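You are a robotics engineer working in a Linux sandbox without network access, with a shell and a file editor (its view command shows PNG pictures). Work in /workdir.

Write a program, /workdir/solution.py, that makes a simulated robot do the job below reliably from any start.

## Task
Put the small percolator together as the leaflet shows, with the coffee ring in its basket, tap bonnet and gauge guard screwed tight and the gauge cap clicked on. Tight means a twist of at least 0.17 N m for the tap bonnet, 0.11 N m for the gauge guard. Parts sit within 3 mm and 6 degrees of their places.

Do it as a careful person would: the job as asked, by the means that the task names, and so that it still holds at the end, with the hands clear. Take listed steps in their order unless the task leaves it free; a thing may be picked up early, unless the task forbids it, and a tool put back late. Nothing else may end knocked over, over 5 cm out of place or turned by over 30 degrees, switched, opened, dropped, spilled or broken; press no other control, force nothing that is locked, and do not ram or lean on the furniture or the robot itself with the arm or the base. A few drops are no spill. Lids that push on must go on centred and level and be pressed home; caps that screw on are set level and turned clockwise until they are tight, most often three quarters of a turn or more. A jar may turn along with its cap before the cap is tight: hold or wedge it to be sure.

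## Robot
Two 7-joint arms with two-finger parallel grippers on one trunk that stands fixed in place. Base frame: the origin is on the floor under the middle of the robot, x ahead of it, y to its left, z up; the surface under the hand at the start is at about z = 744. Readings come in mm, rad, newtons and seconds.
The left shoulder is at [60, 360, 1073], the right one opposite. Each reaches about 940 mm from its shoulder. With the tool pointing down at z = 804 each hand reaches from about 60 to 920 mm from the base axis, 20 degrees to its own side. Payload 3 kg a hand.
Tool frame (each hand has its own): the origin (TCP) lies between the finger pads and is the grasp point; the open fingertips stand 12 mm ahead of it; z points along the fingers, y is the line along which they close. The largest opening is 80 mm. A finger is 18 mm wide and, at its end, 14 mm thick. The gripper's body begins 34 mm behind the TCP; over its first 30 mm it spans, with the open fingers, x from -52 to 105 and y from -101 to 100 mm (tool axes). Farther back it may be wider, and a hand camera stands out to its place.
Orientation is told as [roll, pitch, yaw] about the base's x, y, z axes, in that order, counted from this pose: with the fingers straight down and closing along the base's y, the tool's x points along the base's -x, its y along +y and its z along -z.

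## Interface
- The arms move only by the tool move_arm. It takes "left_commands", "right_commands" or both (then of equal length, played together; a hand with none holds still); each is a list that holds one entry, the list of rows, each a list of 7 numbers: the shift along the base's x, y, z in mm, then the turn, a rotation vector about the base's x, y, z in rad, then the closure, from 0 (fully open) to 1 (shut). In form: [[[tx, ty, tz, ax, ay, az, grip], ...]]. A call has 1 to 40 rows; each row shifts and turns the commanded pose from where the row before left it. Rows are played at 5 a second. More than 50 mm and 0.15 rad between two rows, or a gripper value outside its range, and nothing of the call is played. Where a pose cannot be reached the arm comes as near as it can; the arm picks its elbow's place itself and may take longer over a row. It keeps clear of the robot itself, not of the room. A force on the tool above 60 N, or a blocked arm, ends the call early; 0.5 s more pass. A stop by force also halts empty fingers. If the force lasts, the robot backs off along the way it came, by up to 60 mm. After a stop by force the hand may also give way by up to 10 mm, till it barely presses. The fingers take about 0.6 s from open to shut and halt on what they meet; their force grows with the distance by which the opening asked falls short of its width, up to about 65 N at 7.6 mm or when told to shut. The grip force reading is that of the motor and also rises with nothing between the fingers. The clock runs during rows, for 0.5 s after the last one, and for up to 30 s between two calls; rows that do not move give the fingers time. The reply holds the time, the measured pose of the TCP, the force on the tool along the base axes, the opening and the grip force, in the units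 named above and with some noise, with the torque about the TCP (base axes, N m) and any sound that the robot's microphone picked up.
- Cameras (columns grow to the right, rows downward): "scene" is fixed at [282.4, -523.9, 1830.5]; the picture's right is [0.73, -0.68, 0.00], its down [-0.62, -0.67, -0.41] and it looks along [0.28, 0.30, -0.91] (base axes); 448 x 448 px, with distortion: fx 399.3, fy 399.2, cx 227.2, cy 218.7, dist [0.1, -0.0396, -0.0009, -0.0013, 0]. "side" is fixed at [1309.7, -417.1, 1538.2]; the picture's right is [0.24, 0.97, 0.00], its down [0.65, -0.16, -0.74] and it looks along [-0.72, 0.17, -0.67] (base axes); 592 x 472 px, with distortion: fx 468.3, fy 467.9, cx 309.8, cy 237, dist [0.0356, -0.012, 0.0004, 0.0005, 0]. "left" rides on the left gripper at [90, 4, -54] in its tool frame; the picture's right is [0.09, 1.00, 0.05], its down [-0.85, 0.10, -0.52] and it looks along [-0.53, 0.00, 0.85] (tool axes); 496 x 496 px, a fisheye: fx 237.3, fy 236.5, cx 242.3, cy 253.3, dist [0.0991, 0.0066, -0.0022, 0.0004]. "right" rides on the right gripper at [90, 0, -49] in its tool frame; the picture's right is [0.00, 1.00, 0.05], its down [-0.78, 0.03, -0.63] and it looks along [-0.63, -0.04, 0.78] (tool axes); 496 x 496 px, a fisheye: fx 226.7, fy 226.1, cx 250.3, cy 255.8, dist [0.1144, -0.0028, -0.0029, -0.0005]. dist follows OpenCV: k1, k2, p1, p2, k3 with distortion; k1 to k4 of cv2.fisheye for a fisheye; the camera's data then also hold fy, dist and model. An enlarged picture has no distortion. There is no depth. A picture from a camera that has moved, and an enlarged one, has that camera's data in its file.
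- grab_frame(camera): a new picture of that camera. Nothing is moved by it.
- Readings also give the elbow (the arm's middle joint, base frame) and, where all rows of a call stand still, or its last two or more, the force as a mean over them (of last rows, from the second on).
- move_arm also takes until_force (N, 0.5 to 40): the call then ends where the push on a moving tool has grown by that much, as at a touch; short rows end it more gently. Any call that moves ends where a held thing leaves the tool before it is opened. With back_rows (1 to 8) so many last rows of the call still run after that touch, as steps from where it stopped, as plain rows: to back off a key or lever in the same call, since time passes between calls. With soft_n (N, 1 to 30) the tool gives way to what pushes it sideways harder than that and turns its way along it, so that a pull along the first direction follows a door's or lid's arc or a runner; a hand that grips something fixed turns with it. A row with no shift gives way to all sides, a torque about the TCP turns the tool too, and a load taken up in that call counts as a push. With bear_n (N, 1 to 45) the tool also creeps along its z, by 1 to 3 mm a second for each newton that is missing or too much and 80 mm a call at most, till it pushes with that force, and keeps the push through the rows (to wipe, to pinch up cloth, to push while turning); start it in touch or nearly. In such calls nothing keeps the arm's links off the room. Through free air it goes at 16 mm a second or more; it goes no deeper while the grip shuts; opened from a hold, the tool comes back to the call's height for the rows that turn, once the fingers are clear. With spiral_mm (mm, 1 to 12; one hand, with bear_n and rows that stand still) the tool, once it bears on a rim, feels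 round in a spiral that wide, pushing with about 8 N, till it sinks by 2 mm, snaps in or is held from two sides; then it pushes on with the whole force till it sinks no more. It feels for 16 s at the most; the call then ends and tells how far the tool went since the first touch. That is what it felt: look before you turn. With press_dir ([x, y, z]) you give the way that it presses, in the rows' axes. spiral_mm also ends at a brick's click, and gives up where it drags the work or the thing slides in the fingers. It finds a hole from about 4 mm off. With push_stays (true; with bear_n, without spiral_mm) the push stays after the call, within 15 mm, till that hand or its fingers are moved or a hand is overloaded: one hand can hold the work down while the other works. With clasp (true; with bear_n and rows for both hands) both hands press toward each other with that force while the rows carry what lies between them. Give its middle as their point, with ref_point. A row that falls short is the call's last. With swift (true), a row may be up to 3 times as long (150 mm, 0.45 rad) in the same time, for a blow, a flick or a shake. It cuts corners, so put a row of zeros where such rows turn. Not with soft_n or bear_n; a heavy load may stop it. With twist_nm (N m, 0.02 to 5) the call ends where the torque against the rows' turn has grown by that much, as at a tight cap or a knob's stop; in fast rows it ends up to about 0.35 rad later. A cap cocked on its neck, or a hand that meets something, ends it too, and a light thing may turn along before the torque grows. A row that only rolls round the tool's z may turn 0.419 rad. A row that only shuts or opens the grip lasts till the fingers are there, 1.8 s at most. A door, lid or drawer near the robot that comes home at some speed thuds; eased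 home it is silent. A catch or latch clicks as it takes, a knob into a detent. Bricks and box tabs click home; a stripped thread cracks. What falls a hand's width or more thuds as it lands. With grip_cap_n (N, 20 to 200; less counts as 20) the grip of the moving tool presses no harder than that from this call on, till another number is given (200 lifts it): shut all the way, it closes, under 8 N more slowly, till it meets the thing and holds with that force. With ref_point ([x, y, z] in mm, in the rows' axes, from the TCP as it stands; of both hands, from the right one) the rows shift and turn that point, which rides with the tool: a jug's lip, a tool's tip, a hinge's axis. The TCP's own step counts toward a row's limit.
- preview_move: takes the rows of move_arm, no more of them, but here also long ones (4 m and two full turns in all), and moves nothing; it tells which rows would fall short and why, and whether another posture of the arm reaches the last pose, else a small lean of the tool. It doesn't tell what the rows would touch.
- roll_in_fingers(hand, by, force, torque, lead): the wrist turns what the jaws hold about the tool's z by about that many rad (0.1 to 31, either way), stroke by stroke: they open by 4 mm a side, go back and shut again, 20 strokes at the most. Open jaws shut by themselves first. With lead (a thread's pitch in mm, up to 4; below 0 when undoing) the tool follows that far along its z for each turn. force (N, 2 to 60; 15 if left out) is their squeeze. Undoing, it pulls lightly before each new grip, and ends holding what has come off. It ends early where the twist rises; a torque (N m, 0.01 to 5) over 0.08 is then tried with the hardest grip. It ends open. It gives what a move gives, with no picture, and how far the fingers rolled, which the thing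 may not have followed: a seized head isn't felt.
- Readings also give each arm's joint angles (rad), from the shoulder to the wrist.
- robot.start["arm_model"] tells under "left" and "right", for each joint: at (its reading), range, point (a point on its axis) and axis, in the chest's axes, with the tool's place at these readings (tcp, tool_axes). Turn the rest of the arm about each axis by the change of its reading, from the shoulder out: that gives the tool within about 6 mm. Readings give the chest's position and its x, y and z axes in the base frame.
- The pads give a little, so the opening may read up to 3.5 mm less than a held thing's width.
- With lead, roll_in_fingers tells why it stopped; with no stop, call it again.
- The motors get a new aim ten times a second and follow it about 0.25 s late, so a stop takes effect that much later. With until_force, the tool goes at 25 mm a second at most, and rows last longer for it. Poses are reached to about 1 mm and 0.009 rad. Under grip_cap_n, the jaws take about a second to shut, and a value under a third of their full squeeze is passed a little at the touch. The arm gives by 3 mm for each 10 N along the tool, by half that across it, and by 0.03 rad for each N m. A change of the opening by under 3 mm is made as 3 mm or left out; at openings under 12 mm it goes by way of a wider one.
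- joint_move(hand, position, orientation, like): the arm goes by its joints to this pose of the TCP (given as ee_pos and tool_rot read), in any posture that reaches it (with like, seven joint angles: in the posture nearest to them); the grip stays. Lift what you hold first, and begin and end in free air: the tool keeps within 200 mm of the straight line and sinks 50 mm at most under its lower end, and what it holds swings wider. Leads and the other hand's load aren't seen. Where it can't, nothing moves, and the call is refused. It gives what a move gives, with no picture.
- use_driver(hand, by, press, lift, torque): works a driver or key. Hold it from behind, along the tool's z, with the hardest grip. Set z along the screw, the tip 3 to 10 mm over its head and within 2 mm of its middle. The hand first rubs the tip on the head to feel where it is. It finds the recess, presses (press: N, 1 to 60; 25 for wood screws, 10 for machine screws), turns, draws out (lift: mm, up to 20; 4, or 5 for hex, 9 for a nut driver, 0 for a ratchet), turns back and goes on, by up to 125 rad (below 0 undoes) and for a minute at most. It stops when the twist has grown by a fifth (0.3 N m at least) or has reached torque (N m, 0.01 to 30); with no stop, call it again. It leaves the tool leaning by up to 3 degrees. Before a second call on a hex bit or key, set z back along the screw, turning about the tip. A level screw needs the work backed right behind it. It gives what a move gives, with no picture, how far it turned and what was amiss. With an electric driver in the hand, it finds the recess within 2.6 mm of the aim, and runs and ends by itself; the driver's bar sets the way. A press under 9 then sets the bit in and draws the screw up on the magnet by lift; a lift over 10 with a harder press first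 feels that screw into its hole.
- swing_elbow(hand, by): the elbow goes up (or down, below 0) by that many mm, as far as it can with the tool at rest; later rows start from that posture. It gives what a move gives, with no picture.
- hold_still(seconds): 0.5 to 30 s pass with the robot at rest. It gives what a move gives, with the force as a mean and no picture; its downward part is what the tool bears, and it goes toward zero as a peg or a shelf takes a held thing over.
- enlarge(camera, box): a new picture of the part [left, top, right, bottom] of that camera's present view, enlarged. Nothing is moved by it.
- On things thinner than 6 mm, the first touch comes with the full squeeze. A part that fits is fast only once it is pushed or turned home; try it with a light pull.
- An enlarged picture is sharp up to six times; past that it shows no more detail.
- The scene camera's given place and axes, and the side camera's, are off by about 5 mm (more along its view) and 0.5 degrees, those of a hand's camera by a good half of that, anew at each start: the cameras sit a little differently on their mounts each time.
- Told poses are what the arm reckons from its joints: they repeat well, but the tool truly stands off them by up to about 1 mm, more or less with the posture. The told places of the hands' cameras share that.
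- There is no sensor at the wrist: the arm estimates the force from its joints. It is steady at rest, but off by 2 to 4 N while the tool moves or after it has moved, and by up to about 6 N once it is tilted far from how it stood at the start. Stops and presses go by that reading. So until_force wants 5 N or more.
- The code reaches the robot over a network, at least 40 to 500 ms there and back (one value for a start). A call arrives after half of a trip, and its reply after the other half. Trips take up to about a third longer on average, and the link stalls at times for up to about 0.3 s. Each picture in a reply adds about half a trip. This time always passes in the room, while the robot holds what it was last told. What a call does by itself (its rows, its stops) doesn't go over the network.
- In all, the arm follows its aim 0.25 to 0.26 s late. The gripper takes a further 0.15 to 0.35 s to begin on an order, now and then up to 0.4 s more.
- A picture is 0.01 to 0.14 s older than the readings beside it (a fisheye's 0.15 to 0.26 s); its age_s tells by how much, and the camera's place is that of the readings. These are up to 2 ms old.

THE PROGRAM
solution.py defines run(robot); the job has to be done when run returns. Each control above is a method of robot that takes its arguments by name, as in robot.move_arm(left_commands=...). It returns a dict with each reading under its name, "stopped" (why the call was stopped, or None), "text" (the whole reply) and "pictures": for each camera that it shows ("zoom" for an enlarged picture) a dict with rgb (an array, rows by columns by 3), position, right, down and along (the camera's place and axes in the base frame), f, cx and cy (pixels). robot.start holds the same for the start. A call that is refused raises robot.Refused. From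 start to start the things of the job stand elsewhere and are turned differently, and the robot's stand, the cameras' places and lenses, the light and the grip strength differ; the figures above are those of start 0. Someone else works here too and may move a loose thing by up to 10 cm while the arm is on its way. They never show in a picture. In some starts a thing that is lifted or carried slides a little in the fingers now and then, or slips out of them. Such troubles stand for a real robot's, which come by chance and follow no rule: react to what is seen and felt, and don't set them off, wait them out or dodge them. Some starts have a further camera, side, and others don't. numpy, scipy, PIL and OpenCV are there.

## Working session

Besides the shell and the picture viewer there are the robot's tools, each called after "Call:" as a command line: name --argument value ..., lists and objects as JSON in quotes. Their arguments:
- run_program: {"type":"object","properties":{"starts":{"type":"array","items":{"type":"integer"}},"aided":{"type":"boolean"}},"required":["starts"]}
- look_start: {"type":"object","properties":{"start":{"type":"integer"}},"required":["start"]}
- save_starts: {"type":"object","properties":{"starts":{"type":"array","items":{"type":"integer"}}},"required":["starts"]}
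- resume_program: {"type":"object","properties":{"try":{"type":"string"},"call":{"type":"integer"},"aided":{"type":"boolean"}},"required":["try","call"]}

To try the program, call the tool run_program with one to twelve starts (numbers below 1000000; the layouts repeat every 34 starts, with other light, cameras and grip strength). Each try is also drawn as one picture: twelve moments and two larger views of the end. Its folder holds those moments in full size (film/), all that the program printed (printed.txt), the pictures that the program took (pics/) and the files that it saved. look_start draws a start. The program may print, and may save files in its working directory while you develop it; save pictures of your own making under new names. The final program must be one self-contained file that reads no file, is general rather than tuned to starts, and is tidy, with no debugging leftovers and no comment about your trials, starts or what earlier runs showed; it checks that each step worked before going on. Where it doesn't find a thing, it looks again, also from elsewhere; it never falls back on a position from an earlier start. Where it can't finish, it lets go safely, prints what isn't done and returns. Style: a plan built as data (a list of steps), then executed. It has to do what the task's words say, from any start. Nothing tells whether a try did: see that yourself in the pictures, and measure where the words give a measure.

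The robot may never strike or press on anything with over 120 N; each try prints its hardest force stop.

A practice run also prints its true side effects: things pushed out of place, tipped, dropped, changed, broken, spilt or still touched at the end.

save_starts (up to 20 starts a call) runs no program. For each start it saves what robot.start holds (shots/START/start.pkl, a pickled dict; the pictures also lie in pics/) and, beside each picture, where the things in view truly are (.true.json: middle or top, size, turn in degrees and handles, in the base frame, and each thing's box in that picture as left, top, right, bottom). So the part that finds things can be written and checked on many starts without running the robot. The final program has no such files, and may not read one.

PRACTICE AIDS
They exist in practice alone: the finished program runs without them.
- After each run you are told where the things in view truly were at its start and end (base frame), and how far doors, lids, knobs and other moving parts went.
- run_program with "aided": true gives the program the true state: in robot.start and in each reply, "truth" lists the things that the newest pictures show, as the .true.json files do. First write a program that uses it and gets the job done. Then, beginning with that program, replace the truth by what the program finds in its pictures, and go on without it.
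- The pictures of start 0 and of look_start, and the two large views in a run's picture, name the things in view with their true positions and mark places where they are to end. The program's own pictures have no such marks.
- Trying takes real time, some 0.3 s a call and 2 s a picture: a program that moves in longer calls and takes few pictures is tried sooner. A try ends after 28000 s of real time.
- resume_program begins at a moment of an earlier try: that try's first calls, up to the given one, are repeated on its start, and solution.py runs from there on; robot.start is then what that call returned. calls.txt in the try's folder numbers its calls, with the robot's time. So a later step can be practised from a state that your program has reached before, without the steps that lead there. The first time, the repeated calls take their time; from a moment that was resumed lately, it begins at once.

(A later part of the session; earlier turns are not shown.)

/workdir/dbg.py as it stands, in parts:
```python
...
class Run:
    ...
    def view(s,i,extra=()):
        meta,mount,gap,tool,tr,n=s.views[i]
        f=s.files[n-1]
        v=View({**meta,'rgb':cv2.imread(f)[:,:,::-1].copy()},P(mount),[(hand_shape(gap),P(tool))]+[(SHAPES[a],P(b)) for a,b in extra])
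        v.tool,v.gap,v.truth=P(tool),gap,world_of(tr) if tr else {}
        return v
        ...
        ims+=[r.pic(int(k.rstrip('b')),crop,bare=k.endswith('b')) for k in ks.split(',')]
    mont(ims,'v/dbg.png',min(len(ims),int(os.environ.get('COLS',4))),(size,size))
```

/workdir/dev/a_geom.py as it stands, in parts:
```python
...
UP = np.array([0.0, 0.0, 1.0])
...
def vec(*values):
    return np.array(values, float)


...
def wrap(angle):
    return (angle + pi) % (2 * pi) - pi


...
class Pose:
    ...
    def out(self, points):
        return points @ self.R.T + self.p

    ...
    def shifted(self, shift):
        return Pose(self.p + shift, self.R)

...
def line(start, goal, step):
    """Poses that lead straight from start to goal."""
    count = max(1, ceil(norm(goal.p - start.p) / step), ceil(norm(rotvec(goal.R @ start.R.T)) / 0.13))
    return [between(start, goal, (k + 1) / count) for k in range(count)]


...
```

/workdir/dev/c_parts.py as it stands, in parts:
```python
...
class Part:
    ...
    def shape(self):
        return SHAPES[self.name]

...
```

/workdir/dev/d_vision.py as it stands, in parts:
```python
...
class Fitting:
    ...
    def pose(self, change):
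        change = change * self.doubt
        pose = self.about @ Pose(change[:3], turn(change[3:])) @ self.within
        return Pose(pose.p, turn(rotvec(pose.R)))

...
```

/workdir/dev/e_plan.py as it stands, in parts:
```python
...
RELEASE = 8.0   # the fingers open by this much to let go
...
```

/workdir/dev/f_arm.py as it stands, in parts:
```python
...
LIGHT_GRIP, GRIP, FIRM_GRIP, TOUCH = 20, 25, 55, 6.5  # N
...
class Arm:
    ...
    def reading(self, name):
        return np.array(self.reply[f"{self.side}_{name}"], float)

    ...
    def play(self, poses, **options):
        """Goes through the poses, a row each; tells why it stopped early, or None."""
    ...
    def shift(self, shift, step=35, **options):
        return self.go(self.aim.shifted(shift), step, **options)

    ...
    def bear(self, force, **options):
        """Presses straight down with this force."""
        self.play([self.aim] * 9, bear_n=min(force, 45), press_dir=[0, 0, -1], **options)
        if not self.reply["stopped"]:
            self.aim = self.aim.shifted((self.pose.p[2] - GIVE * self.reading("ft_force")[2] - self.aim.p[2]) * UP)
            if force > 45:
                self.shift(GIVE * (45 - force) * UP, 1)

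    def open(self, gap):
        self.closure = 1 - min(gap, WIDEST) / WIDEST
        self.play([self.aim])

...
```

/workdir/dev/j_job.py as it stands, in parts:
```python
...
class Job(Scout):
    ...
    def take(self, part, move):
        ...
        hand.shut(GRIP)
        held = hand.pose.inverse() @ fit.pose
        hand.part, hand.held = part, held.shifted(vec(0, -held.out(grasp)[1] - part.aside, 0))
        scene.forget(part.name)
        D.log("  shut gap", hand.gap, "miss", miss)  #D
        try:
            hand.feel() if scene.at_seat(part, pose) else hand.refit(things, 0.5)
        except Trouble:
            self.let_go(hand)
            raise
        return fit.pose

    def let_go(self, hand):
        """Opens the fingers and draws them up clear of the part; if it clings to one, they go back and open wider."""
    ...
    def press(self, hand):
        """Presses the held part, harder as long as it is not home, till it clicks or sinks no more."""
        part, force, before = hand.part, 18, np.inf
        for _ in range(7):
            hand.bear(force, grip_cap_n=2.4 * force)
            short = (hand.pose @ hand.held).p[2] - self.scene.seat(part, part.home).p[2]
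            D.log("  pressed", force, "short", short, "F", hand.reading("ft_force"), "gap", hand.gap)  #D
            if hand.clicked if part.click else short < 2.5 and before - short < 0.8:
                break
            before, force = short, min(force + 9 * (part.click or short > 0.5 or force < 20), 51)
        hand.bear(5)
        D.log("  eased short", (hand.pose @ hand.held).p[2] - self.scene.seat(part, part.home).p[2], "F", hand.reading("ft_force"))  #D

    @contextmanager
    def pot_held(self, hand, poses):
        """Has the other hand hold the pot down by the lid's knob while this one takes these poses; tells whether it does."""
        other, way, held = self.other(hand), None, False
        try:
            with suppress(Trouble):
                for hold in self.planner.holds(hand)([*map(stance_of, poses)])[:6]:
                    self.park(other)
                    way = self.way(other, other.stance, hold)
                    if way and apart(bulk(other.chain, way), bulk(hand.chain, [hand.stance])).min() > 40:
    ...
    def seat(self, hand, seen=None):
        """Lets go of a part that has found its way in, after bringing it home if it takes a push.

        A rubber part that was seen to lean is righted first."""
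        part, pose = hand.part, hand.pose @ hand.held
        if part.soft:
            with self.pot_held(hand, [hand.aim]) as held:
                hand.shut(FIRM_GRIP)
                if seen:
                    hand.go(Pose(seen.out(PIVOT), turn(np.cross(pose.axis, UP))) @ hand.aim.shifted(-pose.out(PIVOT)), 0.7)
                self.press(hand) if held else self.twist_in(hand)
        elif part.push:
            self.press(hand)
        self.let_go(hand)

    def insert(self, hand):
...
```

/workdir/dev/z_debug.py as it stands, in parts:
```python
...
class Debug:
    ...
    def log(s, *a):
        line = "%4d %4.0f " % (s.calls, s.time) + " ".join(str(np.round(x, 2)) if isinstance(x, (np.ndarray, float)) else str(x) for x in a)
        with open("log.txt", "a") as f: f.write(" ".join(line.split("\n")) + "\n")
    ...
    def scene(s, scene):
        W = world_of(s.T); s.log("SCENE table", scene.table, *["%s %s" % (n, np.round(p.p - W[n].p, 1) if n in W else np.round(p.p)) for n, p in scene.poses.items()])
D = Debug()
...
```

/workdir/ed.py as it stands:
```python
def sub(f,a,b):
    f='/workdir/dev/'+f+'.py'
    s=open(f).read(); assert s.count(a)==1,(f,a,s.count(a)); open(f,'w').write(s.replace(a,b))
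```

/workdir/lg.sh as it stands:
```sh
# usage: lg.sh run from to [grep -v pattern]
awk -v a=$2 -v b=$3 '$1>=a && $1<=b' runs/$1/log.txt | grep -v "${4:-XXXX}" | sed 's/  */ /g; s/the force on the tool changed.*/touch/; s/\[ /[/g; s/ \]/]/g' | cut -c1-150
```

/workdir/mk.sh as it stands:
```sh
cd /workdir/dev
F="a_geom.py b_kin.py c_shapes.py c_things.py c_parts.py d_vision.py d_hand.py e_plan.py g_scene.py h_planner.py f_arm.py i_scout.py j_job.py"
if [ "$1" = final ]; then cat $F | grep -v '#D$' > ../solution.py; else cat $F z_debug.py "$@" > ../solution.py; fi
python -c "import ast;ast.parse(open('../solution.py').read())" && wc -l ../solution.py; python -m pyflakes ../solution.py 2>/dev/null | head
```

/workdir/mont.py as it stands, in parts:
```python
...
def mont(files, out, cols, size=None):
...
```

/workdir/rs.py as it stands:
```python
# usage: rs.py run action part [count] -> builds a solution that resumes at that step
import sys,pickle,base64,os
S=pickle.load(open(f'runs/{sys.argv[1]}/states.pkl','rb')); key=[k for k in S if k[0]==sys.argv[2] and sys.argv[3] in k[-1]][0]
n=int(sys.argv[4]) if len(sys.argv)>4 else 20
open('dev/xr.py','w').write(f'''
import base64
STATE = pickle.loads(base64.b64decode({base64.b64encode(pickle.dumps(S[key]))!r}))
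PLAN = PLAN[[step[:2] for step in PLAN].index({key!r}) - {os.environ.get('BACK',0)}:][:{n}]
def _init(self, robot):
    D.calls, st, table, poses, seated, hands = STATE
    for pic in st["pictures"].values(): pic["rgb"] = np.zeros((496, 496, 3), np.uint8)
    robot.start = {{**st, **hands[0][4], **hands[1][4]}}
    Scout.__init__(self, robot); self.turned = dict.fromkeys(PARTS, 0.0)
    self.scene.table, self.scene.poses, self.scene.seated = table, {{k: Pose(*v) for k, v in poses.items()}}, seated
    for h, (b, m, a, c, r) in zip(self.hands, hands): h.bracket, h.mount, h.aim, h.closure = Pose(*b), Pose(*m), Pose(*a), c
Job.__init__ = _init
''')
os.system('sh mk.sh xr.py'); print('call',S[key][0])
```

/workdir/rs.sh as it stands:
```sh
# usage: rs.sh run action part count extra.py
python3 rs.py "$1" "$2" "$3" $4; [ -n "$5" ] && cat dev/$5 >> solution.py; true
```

View /workdir/runs/051_start110/film.png

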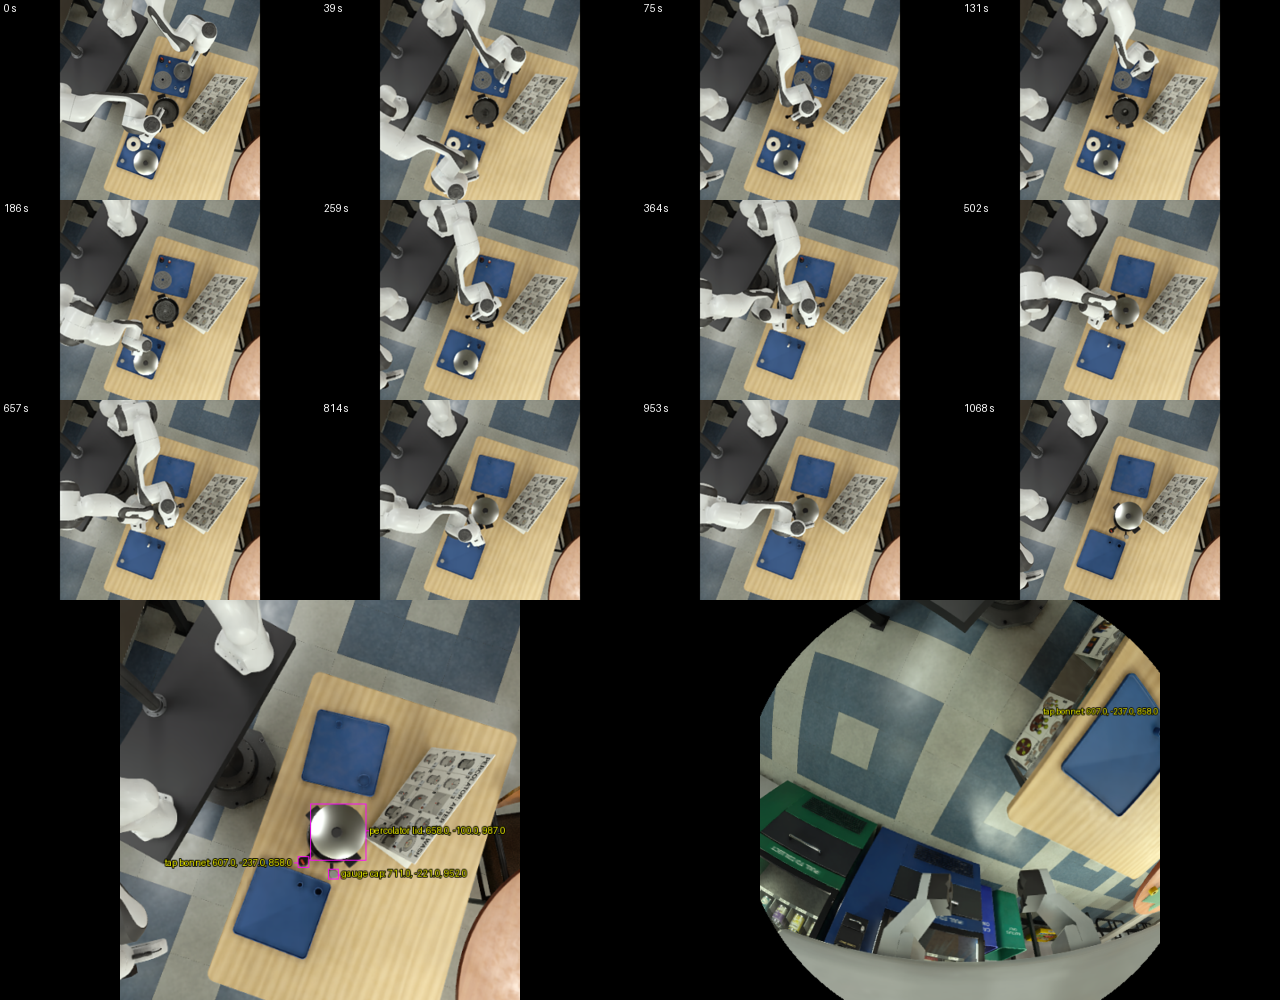

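```bash
cd /workdir && sh lg.sh 051_start110 560 612 "refine\|suspect\|tray\|examine.* m 0\.[0123]" | cut -c1-130; grep -h "pressed" runs/04[78]*/log.txt runs/051*/log.txt | grep "gap 2[89]" | awk '{$1="";$2="";print}' | sed 's/  */ /g' | tr '\n' ';' | cut -c1-2500
```

```text
 560 975 held gauge cap m 0.93 s 0.83 d [0.2 -0. 0.1] lean 0.2 err [-0.1 0. -0.1] #259
 561 978 travel right [634.83 -201.06 1027.55] [75. 0. -0.]
 563 982 held gauge cap m 0.90 s 1.00 d [0.1 0. 0.] lean 0.5 err [0.4 0. -0.2] #260
 565 982 pot percolator m 0.50 s 0.43 d [-0.1 -2.5 -0.4] lean 0.0 err [-0.9 -0.3 0.2] #261
 565 982 travel right [637.26 -201.87 985.14] [75. 0. -0.]
 567 984 held gauge cap m 0.83 s 1.00 d [-0.1 -0. 0.] lean 0.1 err [0.5 -0.4 0.1] #262
 567 984 pot percolator m 0.41 s 0.16 d [-0.3 1.1 0.2] lean 0.0 err [-1.1 0.9 0.4] #263
 567 984 onto gauge guard m 0.76 s 0.72 d [-0.4 -0.2 -0.1] lean 0.1 err [-0.7 -0.5 0.4] #264
 568 990 > move_arm stopped in row 21 (right hand): touch
 568 990 lowered to 199.95 floor 197.0 off [0.2 -0.04] F [-2.5 0. 4.]
 569 990 held gauge cap m 0.91 s 1.00 d [0. 0. 0.] lean 0.1 err [0.4 0.4 -0.7] #265
 569 990 TRUE [0.99 0.63 201.] tilt 0 yaw 71.0 pot [624.8 -82.5 741.] -44.0
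 570 994 pressed 18 short 0.33 F [-3.9 -0.1 16.8] gap 28.9
 571 996 pressed 27 short 0.13 F [-6.8 -1.7 26.8] gap 28.9
 572 999 pressed 36 short -4.17 F [-6. -3.9 35.6] gap 29.3
 573 1001 > move_arm None heard: snap
 573 1001 pressed 45 short -5.27 F [-9.1 -5.5 46.] gap 29.3
 574 1004 eased short -4.37 F [1. 0.8 5.6]
 577 1007 trails 0.22 gauge cap m 0.06 s 0.90 d [5. -2.7 0.1] lean 2.6 err [8.4 17.2 26.4] #266
 578 1007 inspect gauge cap m 0.32 s 1.00 d [1.8 -9.1 9.5] lean 0.2 err [4.2 16.8 -1.6] #267
 578 1007 off [5.22 7.65 9.49] 0.22
 578 1007 TRUE [-5.09 -2.63 215.] tilt 4 yaw 68.0 pot [625.84 -114.56 737.] -47.0
 580 1010 inspect gauge cap m 0.15 s 1.00 d [1.8 -8.9 9.3] lean 0.3 err [9.2 27.9 8.2] #268
 580 1010 off [5.07 7.57 9.3] 0.3
 580 1010 TRUE [0.51 -1.02 201.] tilt 1 yaw 67.0 pot [623.84 -120.56 741.] -47.0
 580 1010 NOT SEATED
 580 1010 FIND gauge cap [636.41 -202.13 940.92] 180.0
 580 1010 travel right [720.71 -196.13 976.75] [0. 0. 0.]
 586 1014 examine gauge cap m 0.48 s 0.58 d [1.4 1.4 -0.3] lean 90.5 err [-207.3 105.7 -195.6] #272
 588 1014 travel right [516.42 -196.13 1076.75] [0. 0. 0.]
 594 1021 examine gauge cap m 0.47 s 0.85 d [-11.7 -5.7 -1.2] lean 89.2 err [196.7 7.4 -196.6] #278
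 595 1021 examine gauge cap m 0.42 s 1.00 d [0.9 -5.6 -0.4] lean 89.6 err [219.2 6.3 -195.7] #279
 607 1021 examine gauge cap m 0.45 s 0.64 d [-0.5 0. -0.2] lean 104.2 err [187.3 18.1 -195.5] #284
 608 1021 examine gauge cap m 0.49 s 1.00 d [2.9 0. -0.3] lean 88.6 err [232.4 13.5 -195.6] #285
 609 1021 examine gauge cap m 0.46 s 1.00 d [4.7 1.7 0.9] lean 90.3 err [89.8 -23.5 -194.1] #286
 609 1021 TROUBLE neither hand can bring the gauge cap to its place
 609 1021 FIND gauge cap [943.12 -195.6 756.05] 180.0
 609 1021 travel right [788.95 -189.6 976.75] [0. 0. 0.]
 pressed 18 short -1.37 F [-1.2 0.2 18.8] gap 29.0; pressed 18 short -0.48 F [-6.5 -1.6 17.6] gap 28.9; pressed 18 short -0.44 F [-6.2 0.1 17.6] gap 28.5; pressed 27 short -1.54 F [-9.4 0.1 26.8] gap 28.5; pressed 18 short -0.37 F [-3.6 -1.8 17.3] gap 28.1; pressed 27 short -0.87 F [-2.7 -3.6 27.6] gap 28.1; pressed 36 short -1.97 F [-2.6 -4.5 35.7] gap 28.1; pressed 18 short -0.94 F [-3.4 -0.9 17.8] gap 28.1; pressed 18 short -1.27 F [-0.8 -1.6 16.9] gap 28.1; pressed 18 short -0.86 F [-5.2 -1.9 17.4] gap 28.7; pressed 18 short -1.08 F [-4.8 -0.3 17.9] gap 28.6; pressed 27 short -2.57 F [-7.6 -4.2 25.4] gap 28.6; pressed 18 short -0.94 F [-5.1 -2.5 17.5] gap 28.8; pressed 18 short 0.3 F [-6.2 -1.1 18. ] gap 28.8; pressed 27 short 0.19 F [-8.9 -1.8 26.5] gap 28.8; pressed 36 short -1.21 F [-10. -0.5 35.3] gap 28.8; pressed 45 short -4.41 F [-13. -3. 45.1] gap 29.5; pressed 18 short -0.18 F [-7.6 2. 17.7] gap 28.8; pressed 18 short -0.79 F [-8.4 -0.7 19.1] gap 28.8; pressed 18 short -0.67 F [-8.2 0.5 18.8] gap 28.6; pressed 18 short -0.37 F [-5.6 0.5 18.1] gap 28.8; pressed 18 short -0.66 F [-8.7 1.5 17.9] gap 28.8; pressed 18 short -0.5 F [-7.4 -0.5 17.6] gap 28.8; pressed 18 short -0.37 F [-7.4 -0.1 16.8] gap 28.8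; pressed 18 short -0.6 F [-7.8 0.4 17.9] gap 28.8; pressed 18 short -0.45 F [-7.5 -1.2 17.9] gap 28.8; pressed 18 short -0.44 F [-3.4 -2.4 17. ] gap 28.3; pressed 18 short -1.1 F [-2.1 -0.9 18.6] gap 28.8; pressed 18 short 0.33 F [-3.9 -0.1 16.8] gap 28.9; pressed 27 short 0.13 F [-6.8 -1.7 26.8] gap 28.9; pressed 36 short -4.17 F [-6. -3.9 35.6] gap 29.3; pressed 45 short -5.27 F [-9.1 -5.5 46. ] gap 29.3; pressed 18 short -2.04 F [-1.3 -1.7 17.9] gap 28.3;
```

```bash
cd /workdir && export OMP_NUM_THREADS=1 OPENBLAS_NUM_THREADS=1; cat > pv.py <<'EOF'
from dbg import *
r=Run(sys.argv[1]); ims=[]
for i in map(int,sys.argv[2].split(',')):
    v=r.view(i); im=v.rgb[:,:,::-1].copy(); cv2.putText(im,str(i),(5,25),0,.9,(0,255,255),2); ims.append(im)
    if len(sys.argv)>3:
        print(i,'tool',v.tool.p,*[f"{t['name']} {t['centre']} t{t['tilt']} y{t['yaw']};" for t in r.views[i][4] or [] if any(k in t['name'] for k in sys.argv[3].split(','))])
s=int(os.environ.get('SIZE',330)); mont(ims,'v/dbg.png',min(len(ims),int(os.environ.get('COLS',4))),(s,s))
EOF
python3 pv.py 051_start110 569,577,578,580 "small,percolator lid,cap"; sed -n 570,580p runs/051_start110/calls.txt | tr '\n' ';'
```

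```text
569 tool [ 636.74 -201.48  960.07] percolator lid [624.0, -83.0, 982.0] t0 y108.0; gauge cap [637.0, -202.0, 954.0] t0 y71.0; small percolator [605.0, -103.0, 854.0] t0 y-44.0;
577 tool [ 636.79 -205.7   996.25] percolator lid [629.0, -104.0, 990.0] t7 y103.0; gauge cap [634.0, -227.0, 964.0] t4 y68.0; small percolator [605.0, -134.0, 860.0] t4 y-47.0;
578 tool [ 636.76 -205.78  996.27] percolator lid [629.0, -104.0, 990.0] t7 y103.0; gauge cap [634.0, -228.0, 964.0] t4 y68.0; small percolator [605.0, -134.0, 860.0] t4 y-47.0;
580 tool [ 636.86 -205.23 1043.17] percolator lid [628.0, -105.0, 1012.0] t23 y105.0; gauge cap [629.0, -239.0, 954.0] t1 y67.0; small percolator [603.0, -140.0, 855.0] t1 y-47.0;
570 993.8 s move_arm;571 996.3 s move_arm;572 998.9 s move_arm;573 1001.4 s move_arm;574 1004.0 s move_arm;575 1005.7 s move_arm;576 1007.2 s move_arm;577 1007.7 s enlarge;578 1008.2 s enlarge;579 1009.6 s move_arm;580 1010.1 s enlarge;
```

View /workdir/v/dbg.png

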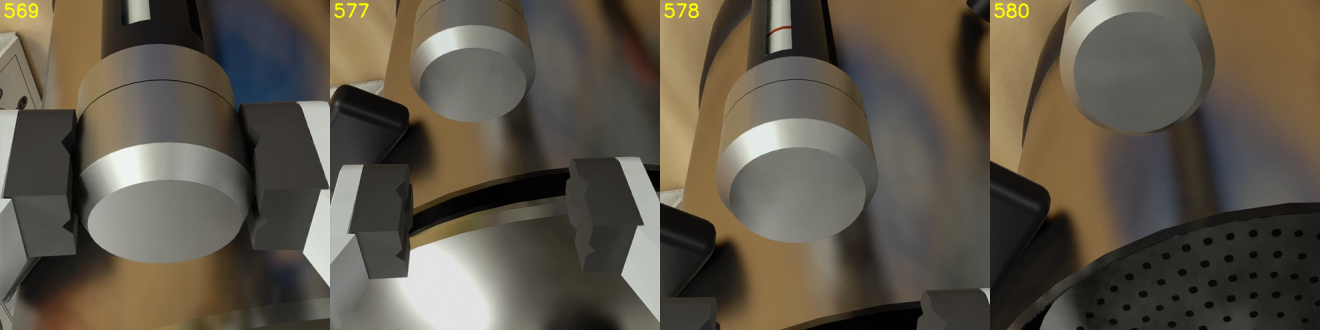

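```bash
cd /workdir && cat > dev/x6.py <<'EOF'

def peek(robot, tag):
    r = robot.grab_frame(camera="scene")
    D.log("PEEK", tag, *[f"{t['name'][:14]} {t['centre']} t{t['tilt']} y{t['yaw']};" for t in r["truth"] if t["name"] in ("small percolator", "percolator lid", "gauge cap")])
def run(robot):
    robot = D.wrap(robot)
    peek(robot, "start")
    for k in range(3):
        r = robot.hold_still(seconds=0.5); peek(robot, (r["right_ee_pos"], r["right_ft_force"], r["right_ft_torque"], r["right_tool_rot"]))
    r = robot.move_arm(right_commands=[[[0, 0, 0, 0, 0, 0, 1 - 37.5 / 80]]])
    for k in range(14):
        peek(robot, (r["right_ee_pos"], r["right_ft_force"])); r = robot.hold_still(seconds=0.5)
EOF
sh mk.sh x6.py
```

```text
2308 ../solution.py
```

Call:
resume_program --try "051_start110" --call 574 --aided true

```text
start 110: the program ran to its end; ended at 1034 s after 36 calls; force stops 0; side effects: pc cap is still touched; picture: runs/052_start110/film.png
truly, at the start (base frame, mm): pump stem middle [657.0, 132.0, 820.0], turned -48.0 degrees; stem spring middle [605.0, 123.0, 753.0], turned -83.0 degrees; coffee basket middle [595.0, 250.0, 770.0], turned -128.0 degrees; coffee filter ring middle [537.0, -385.0, 754.0], turned -9.0 degrees; spreader plate middle [494.0, 130.0, 753.0], turned 49.0 degrees; percolator lid middle [679.0, -453.0, 769.0], turned 106.0 degrees; tap seat cup middle [473.0, 274.0, 764.0], turned -101.0 degrees; tap spring middle [469.0, 237.0, 752.0], turned -62.0 degrees; sight tube middle [638.0, -337.0, 809.0], turned -89.0 degrees; tap bonnet middle [416.0, 258.0, 773.0], turned -4.0 degrees; gauge guard middle [705.0, -306.0, 808.0], turned -142.0 degrees; gauge cap middle [527.0, -523.0, 757.0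], turned 26.0 degrees; small percolator middle [606.0, -97.0, 854.0], turned -46.0 degrees; basket tray middle [548.0, 190.0, 747.0], turned -75.0 degrees; percolator leaflet middle [884.0, 142.0, 874.0], turned -98.0 degrees; lid tray middle [621.0, -420.0, 753.0], turned -81.0 degrees
truly, at the end (base frame, mm): pump stem middle [623.0, -84.0, 878.0], turned -47.0 degrees; stem spring middle [624.0, -84.0, 882.0], turned -84.0 degrees; coffee basket middle [624.0, -84.0, 915.0], turned -128.0 degrees; coffee filter ring middle [624.0, -84.0, 902.0], turned -15.0 degrees; spreader plate middle [623.0, -84.0, 941.0], turned 49.0 degrees; percolator lid middle [623.0, -84.0, 982.0], turned 107.0 degrees; tap seat cup middle [531.0, -174.0, 834.0], turned -115.0 degrees; tap spring middle [531.0, -174.0, 838.0], turned -121.0 degrees; sight tube middle [632.0, -202.0, 895.0], turned -106.0 degrees; tap bonnet middle [530.0, -174.0, 858.0], turned -55.0 degrees; gauge guard middle [632.0, -202.0, 886.0], turned -81.0 degrees; gauge cap middle [632.0, -202.0, 952.0], turned 69.0 degrees; small percolator middle [603.0, -103.0, 854.0], turned -45.0 degrees; lid tray middle [621.0, -420.0, 753.0], turned -81.0 degrees; percolator leaflet middle [884.0, 142.0, 874.0], turned -98.0 degrees
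```

```bash
cd /workdir && cut -c1-260 runs/052_start110/log.txt | sed 's/\.0\b//g'
```

```text
   1    0 PEEK start percolator lid [624, -83, 982] t0 y108; gauge cap [636, -201, 952] t0 y69; small percolat [605, -103, 854] t0 y-44;
   3 1006 PEEK ([636.6, -201.1, 955.2], [1, 1, 5.6], [0.11, -0.19, -0.02], [-0.006, 0.003, 1.305]) percolator lid [624, -83, 982] t0 y108; gauge cap [636, -201, 952] t0 y69; small percolat [605, -103, 854] t0 y-44;
   5 1007 PEEK ([636.6, -201.1, 955.2], [0.9, 0.9, 5.5], [0.09, -0.21, -0.04], [-0.006, 0.005, 1.305]) percolator lid [624, -83, 982] t0 y108; gauge cap [636, -201, 952] t0 y69; small percolat [605, -103, 854] t0 y-44;
   7 1009 PEEK ([636.6, -201.1, 955.2], [0.7, 0.9, 5.7], [0.07, -0.2, -0.03], [-0.006, 0.005, 1.305]) percolator lid [624, -83, 982] t0 y108; gauge cap [636, -201, 952] t0 y69; small percolat [605, -103, 854] t0 y-44;
   9 1011 PEEK ([635.9, -202.4, 954.9], [-1.3, -2.1, 4.7]) percolator lid [623, -84, 982] t0 y107; gauge cap [632, -202, 952] t0 y69; small percolat [603, -103, 854] t0 y-45;
  11 1012 PEEK ([636, -202.3, 954.9], [-1.3, -2.6, 4.9]) percolator lid [623, -84, 982] t0 y107; gauge cap [632, -202, 952] t0 y69; small percolat [603, -103, 854] t0 y-45;
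  13 1014 PEEK ([636, -202.3, 954.9], [-1.5, -2.6, 5]) percolator lid [623, -84, 982] t0 y107; gauge cap [632, -202, 952] t0 y69; small percolat [603, -103, 854] t0 y-45;
  15 1016 PEEK ([636, -202.3, 954.9], [-1.5, -2.7, 5.2]) percolator lid [623, -84, 982] t0 y107; gauge cap [632, -202, 952] t0 y69; small percolat [603, -103, 854] t0 y-45;
  17 1017 PEEK ([636, -202.2, 954.9], [-1.6, -2.7, 5]) percolator lid [623, -84, 982] t0 y107; gauge cap [632, -202, 952] t0 y69; small percolat [603, -103, 854] t0 y-45;
  19 1019 PEEK ([636, -202.2, 954.9], [-1.5, -2.4, 4.6]) percolator lid [623, -84, 982] t0 y107; gauge cap [632, -202, 952] t0 y69; small percolat [603, -103, 854] t0 y-45;
  21 1020 PEEK ([636, -202.2, 954.9], [-1.5, -2.7, 4.9]) percolator lid [623, -84, 982] t0 y107; gauge cap [632, -202, 952] t0 y69; small percolat [603, -103, 854] t0 y-45;
  23 1022 PEEK ([636, -202.2, 954.9], [-1.7, -2.7, 4.8]) percolator lid [623, -84, 982] t0 y107; gauge cap [632, -202, 952] t0 y69; small percolat [603, -103, 854] t0 y-45;
  25 1024 PEEK ([636, -202.2, 954.9], [-1.6, -2.6, 4.9]) percolator lid [623, -84, 982] t0 y107; gauge cap [632, -202, 952] t0 y69; small percolat [603, -103, 854] t0 y-45;
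  27 1025 PEEK ([636, -202.2, 954.9], [-1.7, -2.6, 4.8]) percolator lid [623, -84, 982] t0 y107; gauge cap [632, -202, 952] t0 y69; small percolat [603, -103, 854] t0 y-45;
  29 1027 PEEK ([636, -202.2, 954.9], [-1.6, -2.6, 4.8]) percolator lid [623, -84, 982] t0 y107; gauge cap [632, -202, 952] t0 y69; small percolat [603, -103, 854] t0 y-45;
  31 1029 PEEK ([635.9, -202.2, 954.9], [-1.4, -2.9, 4.7]) percolator lid [623, -84, 982] t0 y107; gauge cap [632, -202, 952] t0 y69; small percolat [603, -103, 854] t0 y-45;
  33 1030 PEEK ([635.9, -202.2, 954.9], [-1.5, -2.7, 4.8]) percolator lid [623, -84, 982] t0 y107; gauge cap [632, -202, 952] t0 y69; small percolat [603, -103, 854] t0 y-45;
  35 1032 PEEK ([635.9, -202.2, 954.9], [-1.7, -2.8, 4.8]) percolator lid [623, -84, 982] t0 y107; gauge cap [632, -202, 952] t0 y69; small percolat [603, -103, 854] t0 y-45;
```

```bash
cd /workdir && python3 - <<'EOF'
from ed import sub
sub('j_job','''        """Presses the held part, harder as long as it is not home, till it clicks or sinks no more."""''','''        """Presses the held part, harder as long as it is not home, till it sinks no more."""''')
sub('j_job','''            if hand.clicked if part.click else short < 2.5 and before - short < 0.8:
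                break
            before, force = short, min(force + 9 * (part.click or short > 0.5 or force < 20), 51)
''','''            if short < 2.5 and before - short < 0.8:
                break
            before, force = short, min(force + 9 * (short > 0.5 or force < 20), 51)
''')
sub('j_job','''    @contextmanager
    def pot_held(''','''    def press_top(self, hand, part):
        """Presses on a part's top with the shut fingertips, harder and harder unless it clicks; in a grip it would slide."""
        top, R = self.scene.poses[part.name].out(part.shape.height * UP), hand.aim.R
        tip = R @ vec(np.clip(-80 * R[2, 0], -8.8, 8.8), 0, 12)
        hand.open(0)
        hand.play(line(hand.aim, over := Pose(top - tip + 8 * UP, R), 5) + line(over, over.shifted(-15 * UP), 1.3), until_force=TOUCH)
        for force in (18, 32, 45) + (51,) * part.click:
            hand.bear(force)
            D.log("  pressed", force, "short", (hand.pose.p + tip - self.scene.seat(part, part.home + part.shape.height).p)[[2, 0, 1]].round(1).tolist(), "F", hand.reading("ft_force"))  #D
            if hand.clicked:
                break
        hand.bear(5)
        hand.shift(22 * UP, 8)
        hand.open(part.width + RELEASE)

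    @contextmanager
    def pot_held(''')
sub('j_job','''        elif part.push:
            self.press(hand)
        self.let_go(hand)
''','''        self.let_go(hand)
        if part.push and not part.soft:
            self.press_top(hand, part)
''')
sub('j_job','''        """Lets go of a part that has found its way in, after bringing it home if it takes a push.
''','''        """Lets go of a part that has found its way in, and brings it home if it takes a push.
''')
sub('j_job','''        hand.play(line(hand.aim, over := Pose(top - tip + 8 * UP, R), 5) + line(over, over.shifted(-15 * UP), 1.3), until_force=TOUCH)
''','''        over = Pose(top - tip + 8 * UP, R)
        hand.play(line(hand.aim, over, 5) + line(over, over.shifted(-15 * UP), 1.3), until_force=TOUCH)
''')
sub('j_job','(hand.pose.p + tip - self.scene.seat(part, part.home + part.shape.height).p)[[2, 0, 1]].round(1).tolist(), "F"','*(hand.pose.p + tip - self.scene.seat(part, part.home + part.shape.height).p)[[2, 0, 1]].round(1).tolist(), "F"')
EOF
sh rs.sh 051_start110 fit "gauge cap" 1
```

```text
2324 ../solution.py
call 550
```

Call:
resume_program --try "051_start110" --call 550 --aided true

```text
start 110: the program ran to its end; ended at 1021 s after 33 calls; force stops 0; side effects: none; picture: runs/053_start110/film.png
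truly, at the start (base frame, mm): pump stem middle [657.0, 132.0, 820.0], turned -48.0 degrees; stem spring middle [605.0, 123.0, 753.0], turned -83.0 degrees; coffee basket middle [595.0, 250.0, 770.0], turned -128.0 degrees; coffee filter ring middle [537.0, -385.0, 754.0], turned -9.0 degrees; spreader plate middle [494.0, 130.0, 753.0], turned 49.0 degrees; percolator lid middle [679.0, -453.0, 769.0], turned 106.0 degrees; tap seat cup middle [473.0, 274.0, 764.0], turned -101.0 degrees; tap spring middle [469.0, 237.0, 752.0], turned -62.0 degrees; sight tube middle [638.0, -337.0, 809.0], turned -89.0 degrees; tap bonnet middle [416.0, 258.0, 773.0], turned -4.0 degrees; gauge guard middle [705.0, -306.0, 808.0], turned -142.0 degrees; gauge cap middle [527.0, -523.0, 757.0], turned 26.0 degrees; small percolator middle [606.0, -97.0, 854.0], turned -46.0 degrees; basket tray middle [548.0, 190.0, 747.0], turned -75.0 degrees; percolator leaflet middle [884.0, 142.0, 874.0], turned -98.0 degrees; lid tray middle [621.0, -420.0, 753.0], turned -81.0 degrees
truly, at the end (base frame, mm): pump stem middle [624.0, -83.0, 878.0], turned -46.0 degrees; stem spring middle [625.0, -83.0, 882.0], turned -83.0 degrees; coffee basket middle [625.0, -83.0, 915.0], turned -127.0 degrees; coffee filter ring middle [625.0, -83.0, 902.0], turned -13.0 degrees; spreader plate middle [624.0, -84.0, 941.0], turned 51.0 degrees; percolator lid middle [624.0, -83.0, 982.0], turned 108.0 degrees; tap seat cup middle [534.0, -176.0, 834.0], turned -113.0 degrees; tap spring middle [535.0, -176.0, 838.0], turned -120.0 degrees; sight tube middle [637.0, -202.0, 895.0], turned -104.0 degrees; tap bonnet middle [534.0, -176.0, 858.0], turned -53.0 degrees; gauge guard middle [636.0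, -201.0, 886.0], turned -81.0 degrees; gauge cap middle [636.0, -201.0, 952.0], turned 55.0 degrees
```

```bash
cd /workdir && sh lg.sh 053_start110 566 612 "refine\|suspect\|tray\|examine.* m 0\.[0123]" | cut -c1-130
```

```text
 567 985 held gauge cap m 0.82 s 1.00 d [-0. -0. -0.] lean 0.3 err [-0.2 -0.5 -0.1] #7
 567 985 pot percolator m 0.57 s 0.06 d [0.3 0.4 -0.2] lean 0.0 err [-1.4 0.5 0.2] #8
 567 985 onto gauge guard m 0.77 s 0.72 d [-0.3 -0.2 -0.2] lean 0.1 err [-0.6 -0.6 0.1] #9
 568 990 > move_arm stopped in row 17 (right hand): touch
 568 990 lowered to 206.22 floor 197.0 off [0.78 0.1] F [-1.2 -0.9 4.1]
 569 990 held gauge cap m 0.88 s 1.00 d [-0. -0. 0.] lean 0.3 err [0.2 0.1 0.2] #10
 569 990 TRUE [0.99 0.63 206.] tilt 0 yaw 56.0 pot [624.8 -82.5 741.] -44.0
 572 994 trails 0.87 gauge cap m 0.16 s 1.00 d [-2.6 5.5 0.7] lean 0.6 err [-1.8 4.5 43.7] #11
 574 1000 > move_arm stopped in row 15 (right hand): touch
 575 1003 pressed 18 short 1.1 2.0 0.3 F [-2.7 -1.4 18.2]
 576 1005 pressed 32 short 0.8 2.4 0.2 F [-5.3 -5.1 31.8]
 577 1008 > move_arm None heard: snap
 577 1008 pressed 45 short -0.4 3.2 -1.4 F [-6.5 -7.2 44.7]
 581 1014 inspect gauge cap m 0.91 s 1.00 d [0. 0.8 -0.8] lean 0.0 err [0.3 -0.2 -0.1] #12
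 581 1014 off [-0.6 -0.56 -0.27] 0.03
 581 1014 TRUE [0.97 -0.78 199.] tilt 0 yaw 55.0 pot [624.8 -82.5 741.] -44.0
 583 1021 END
```

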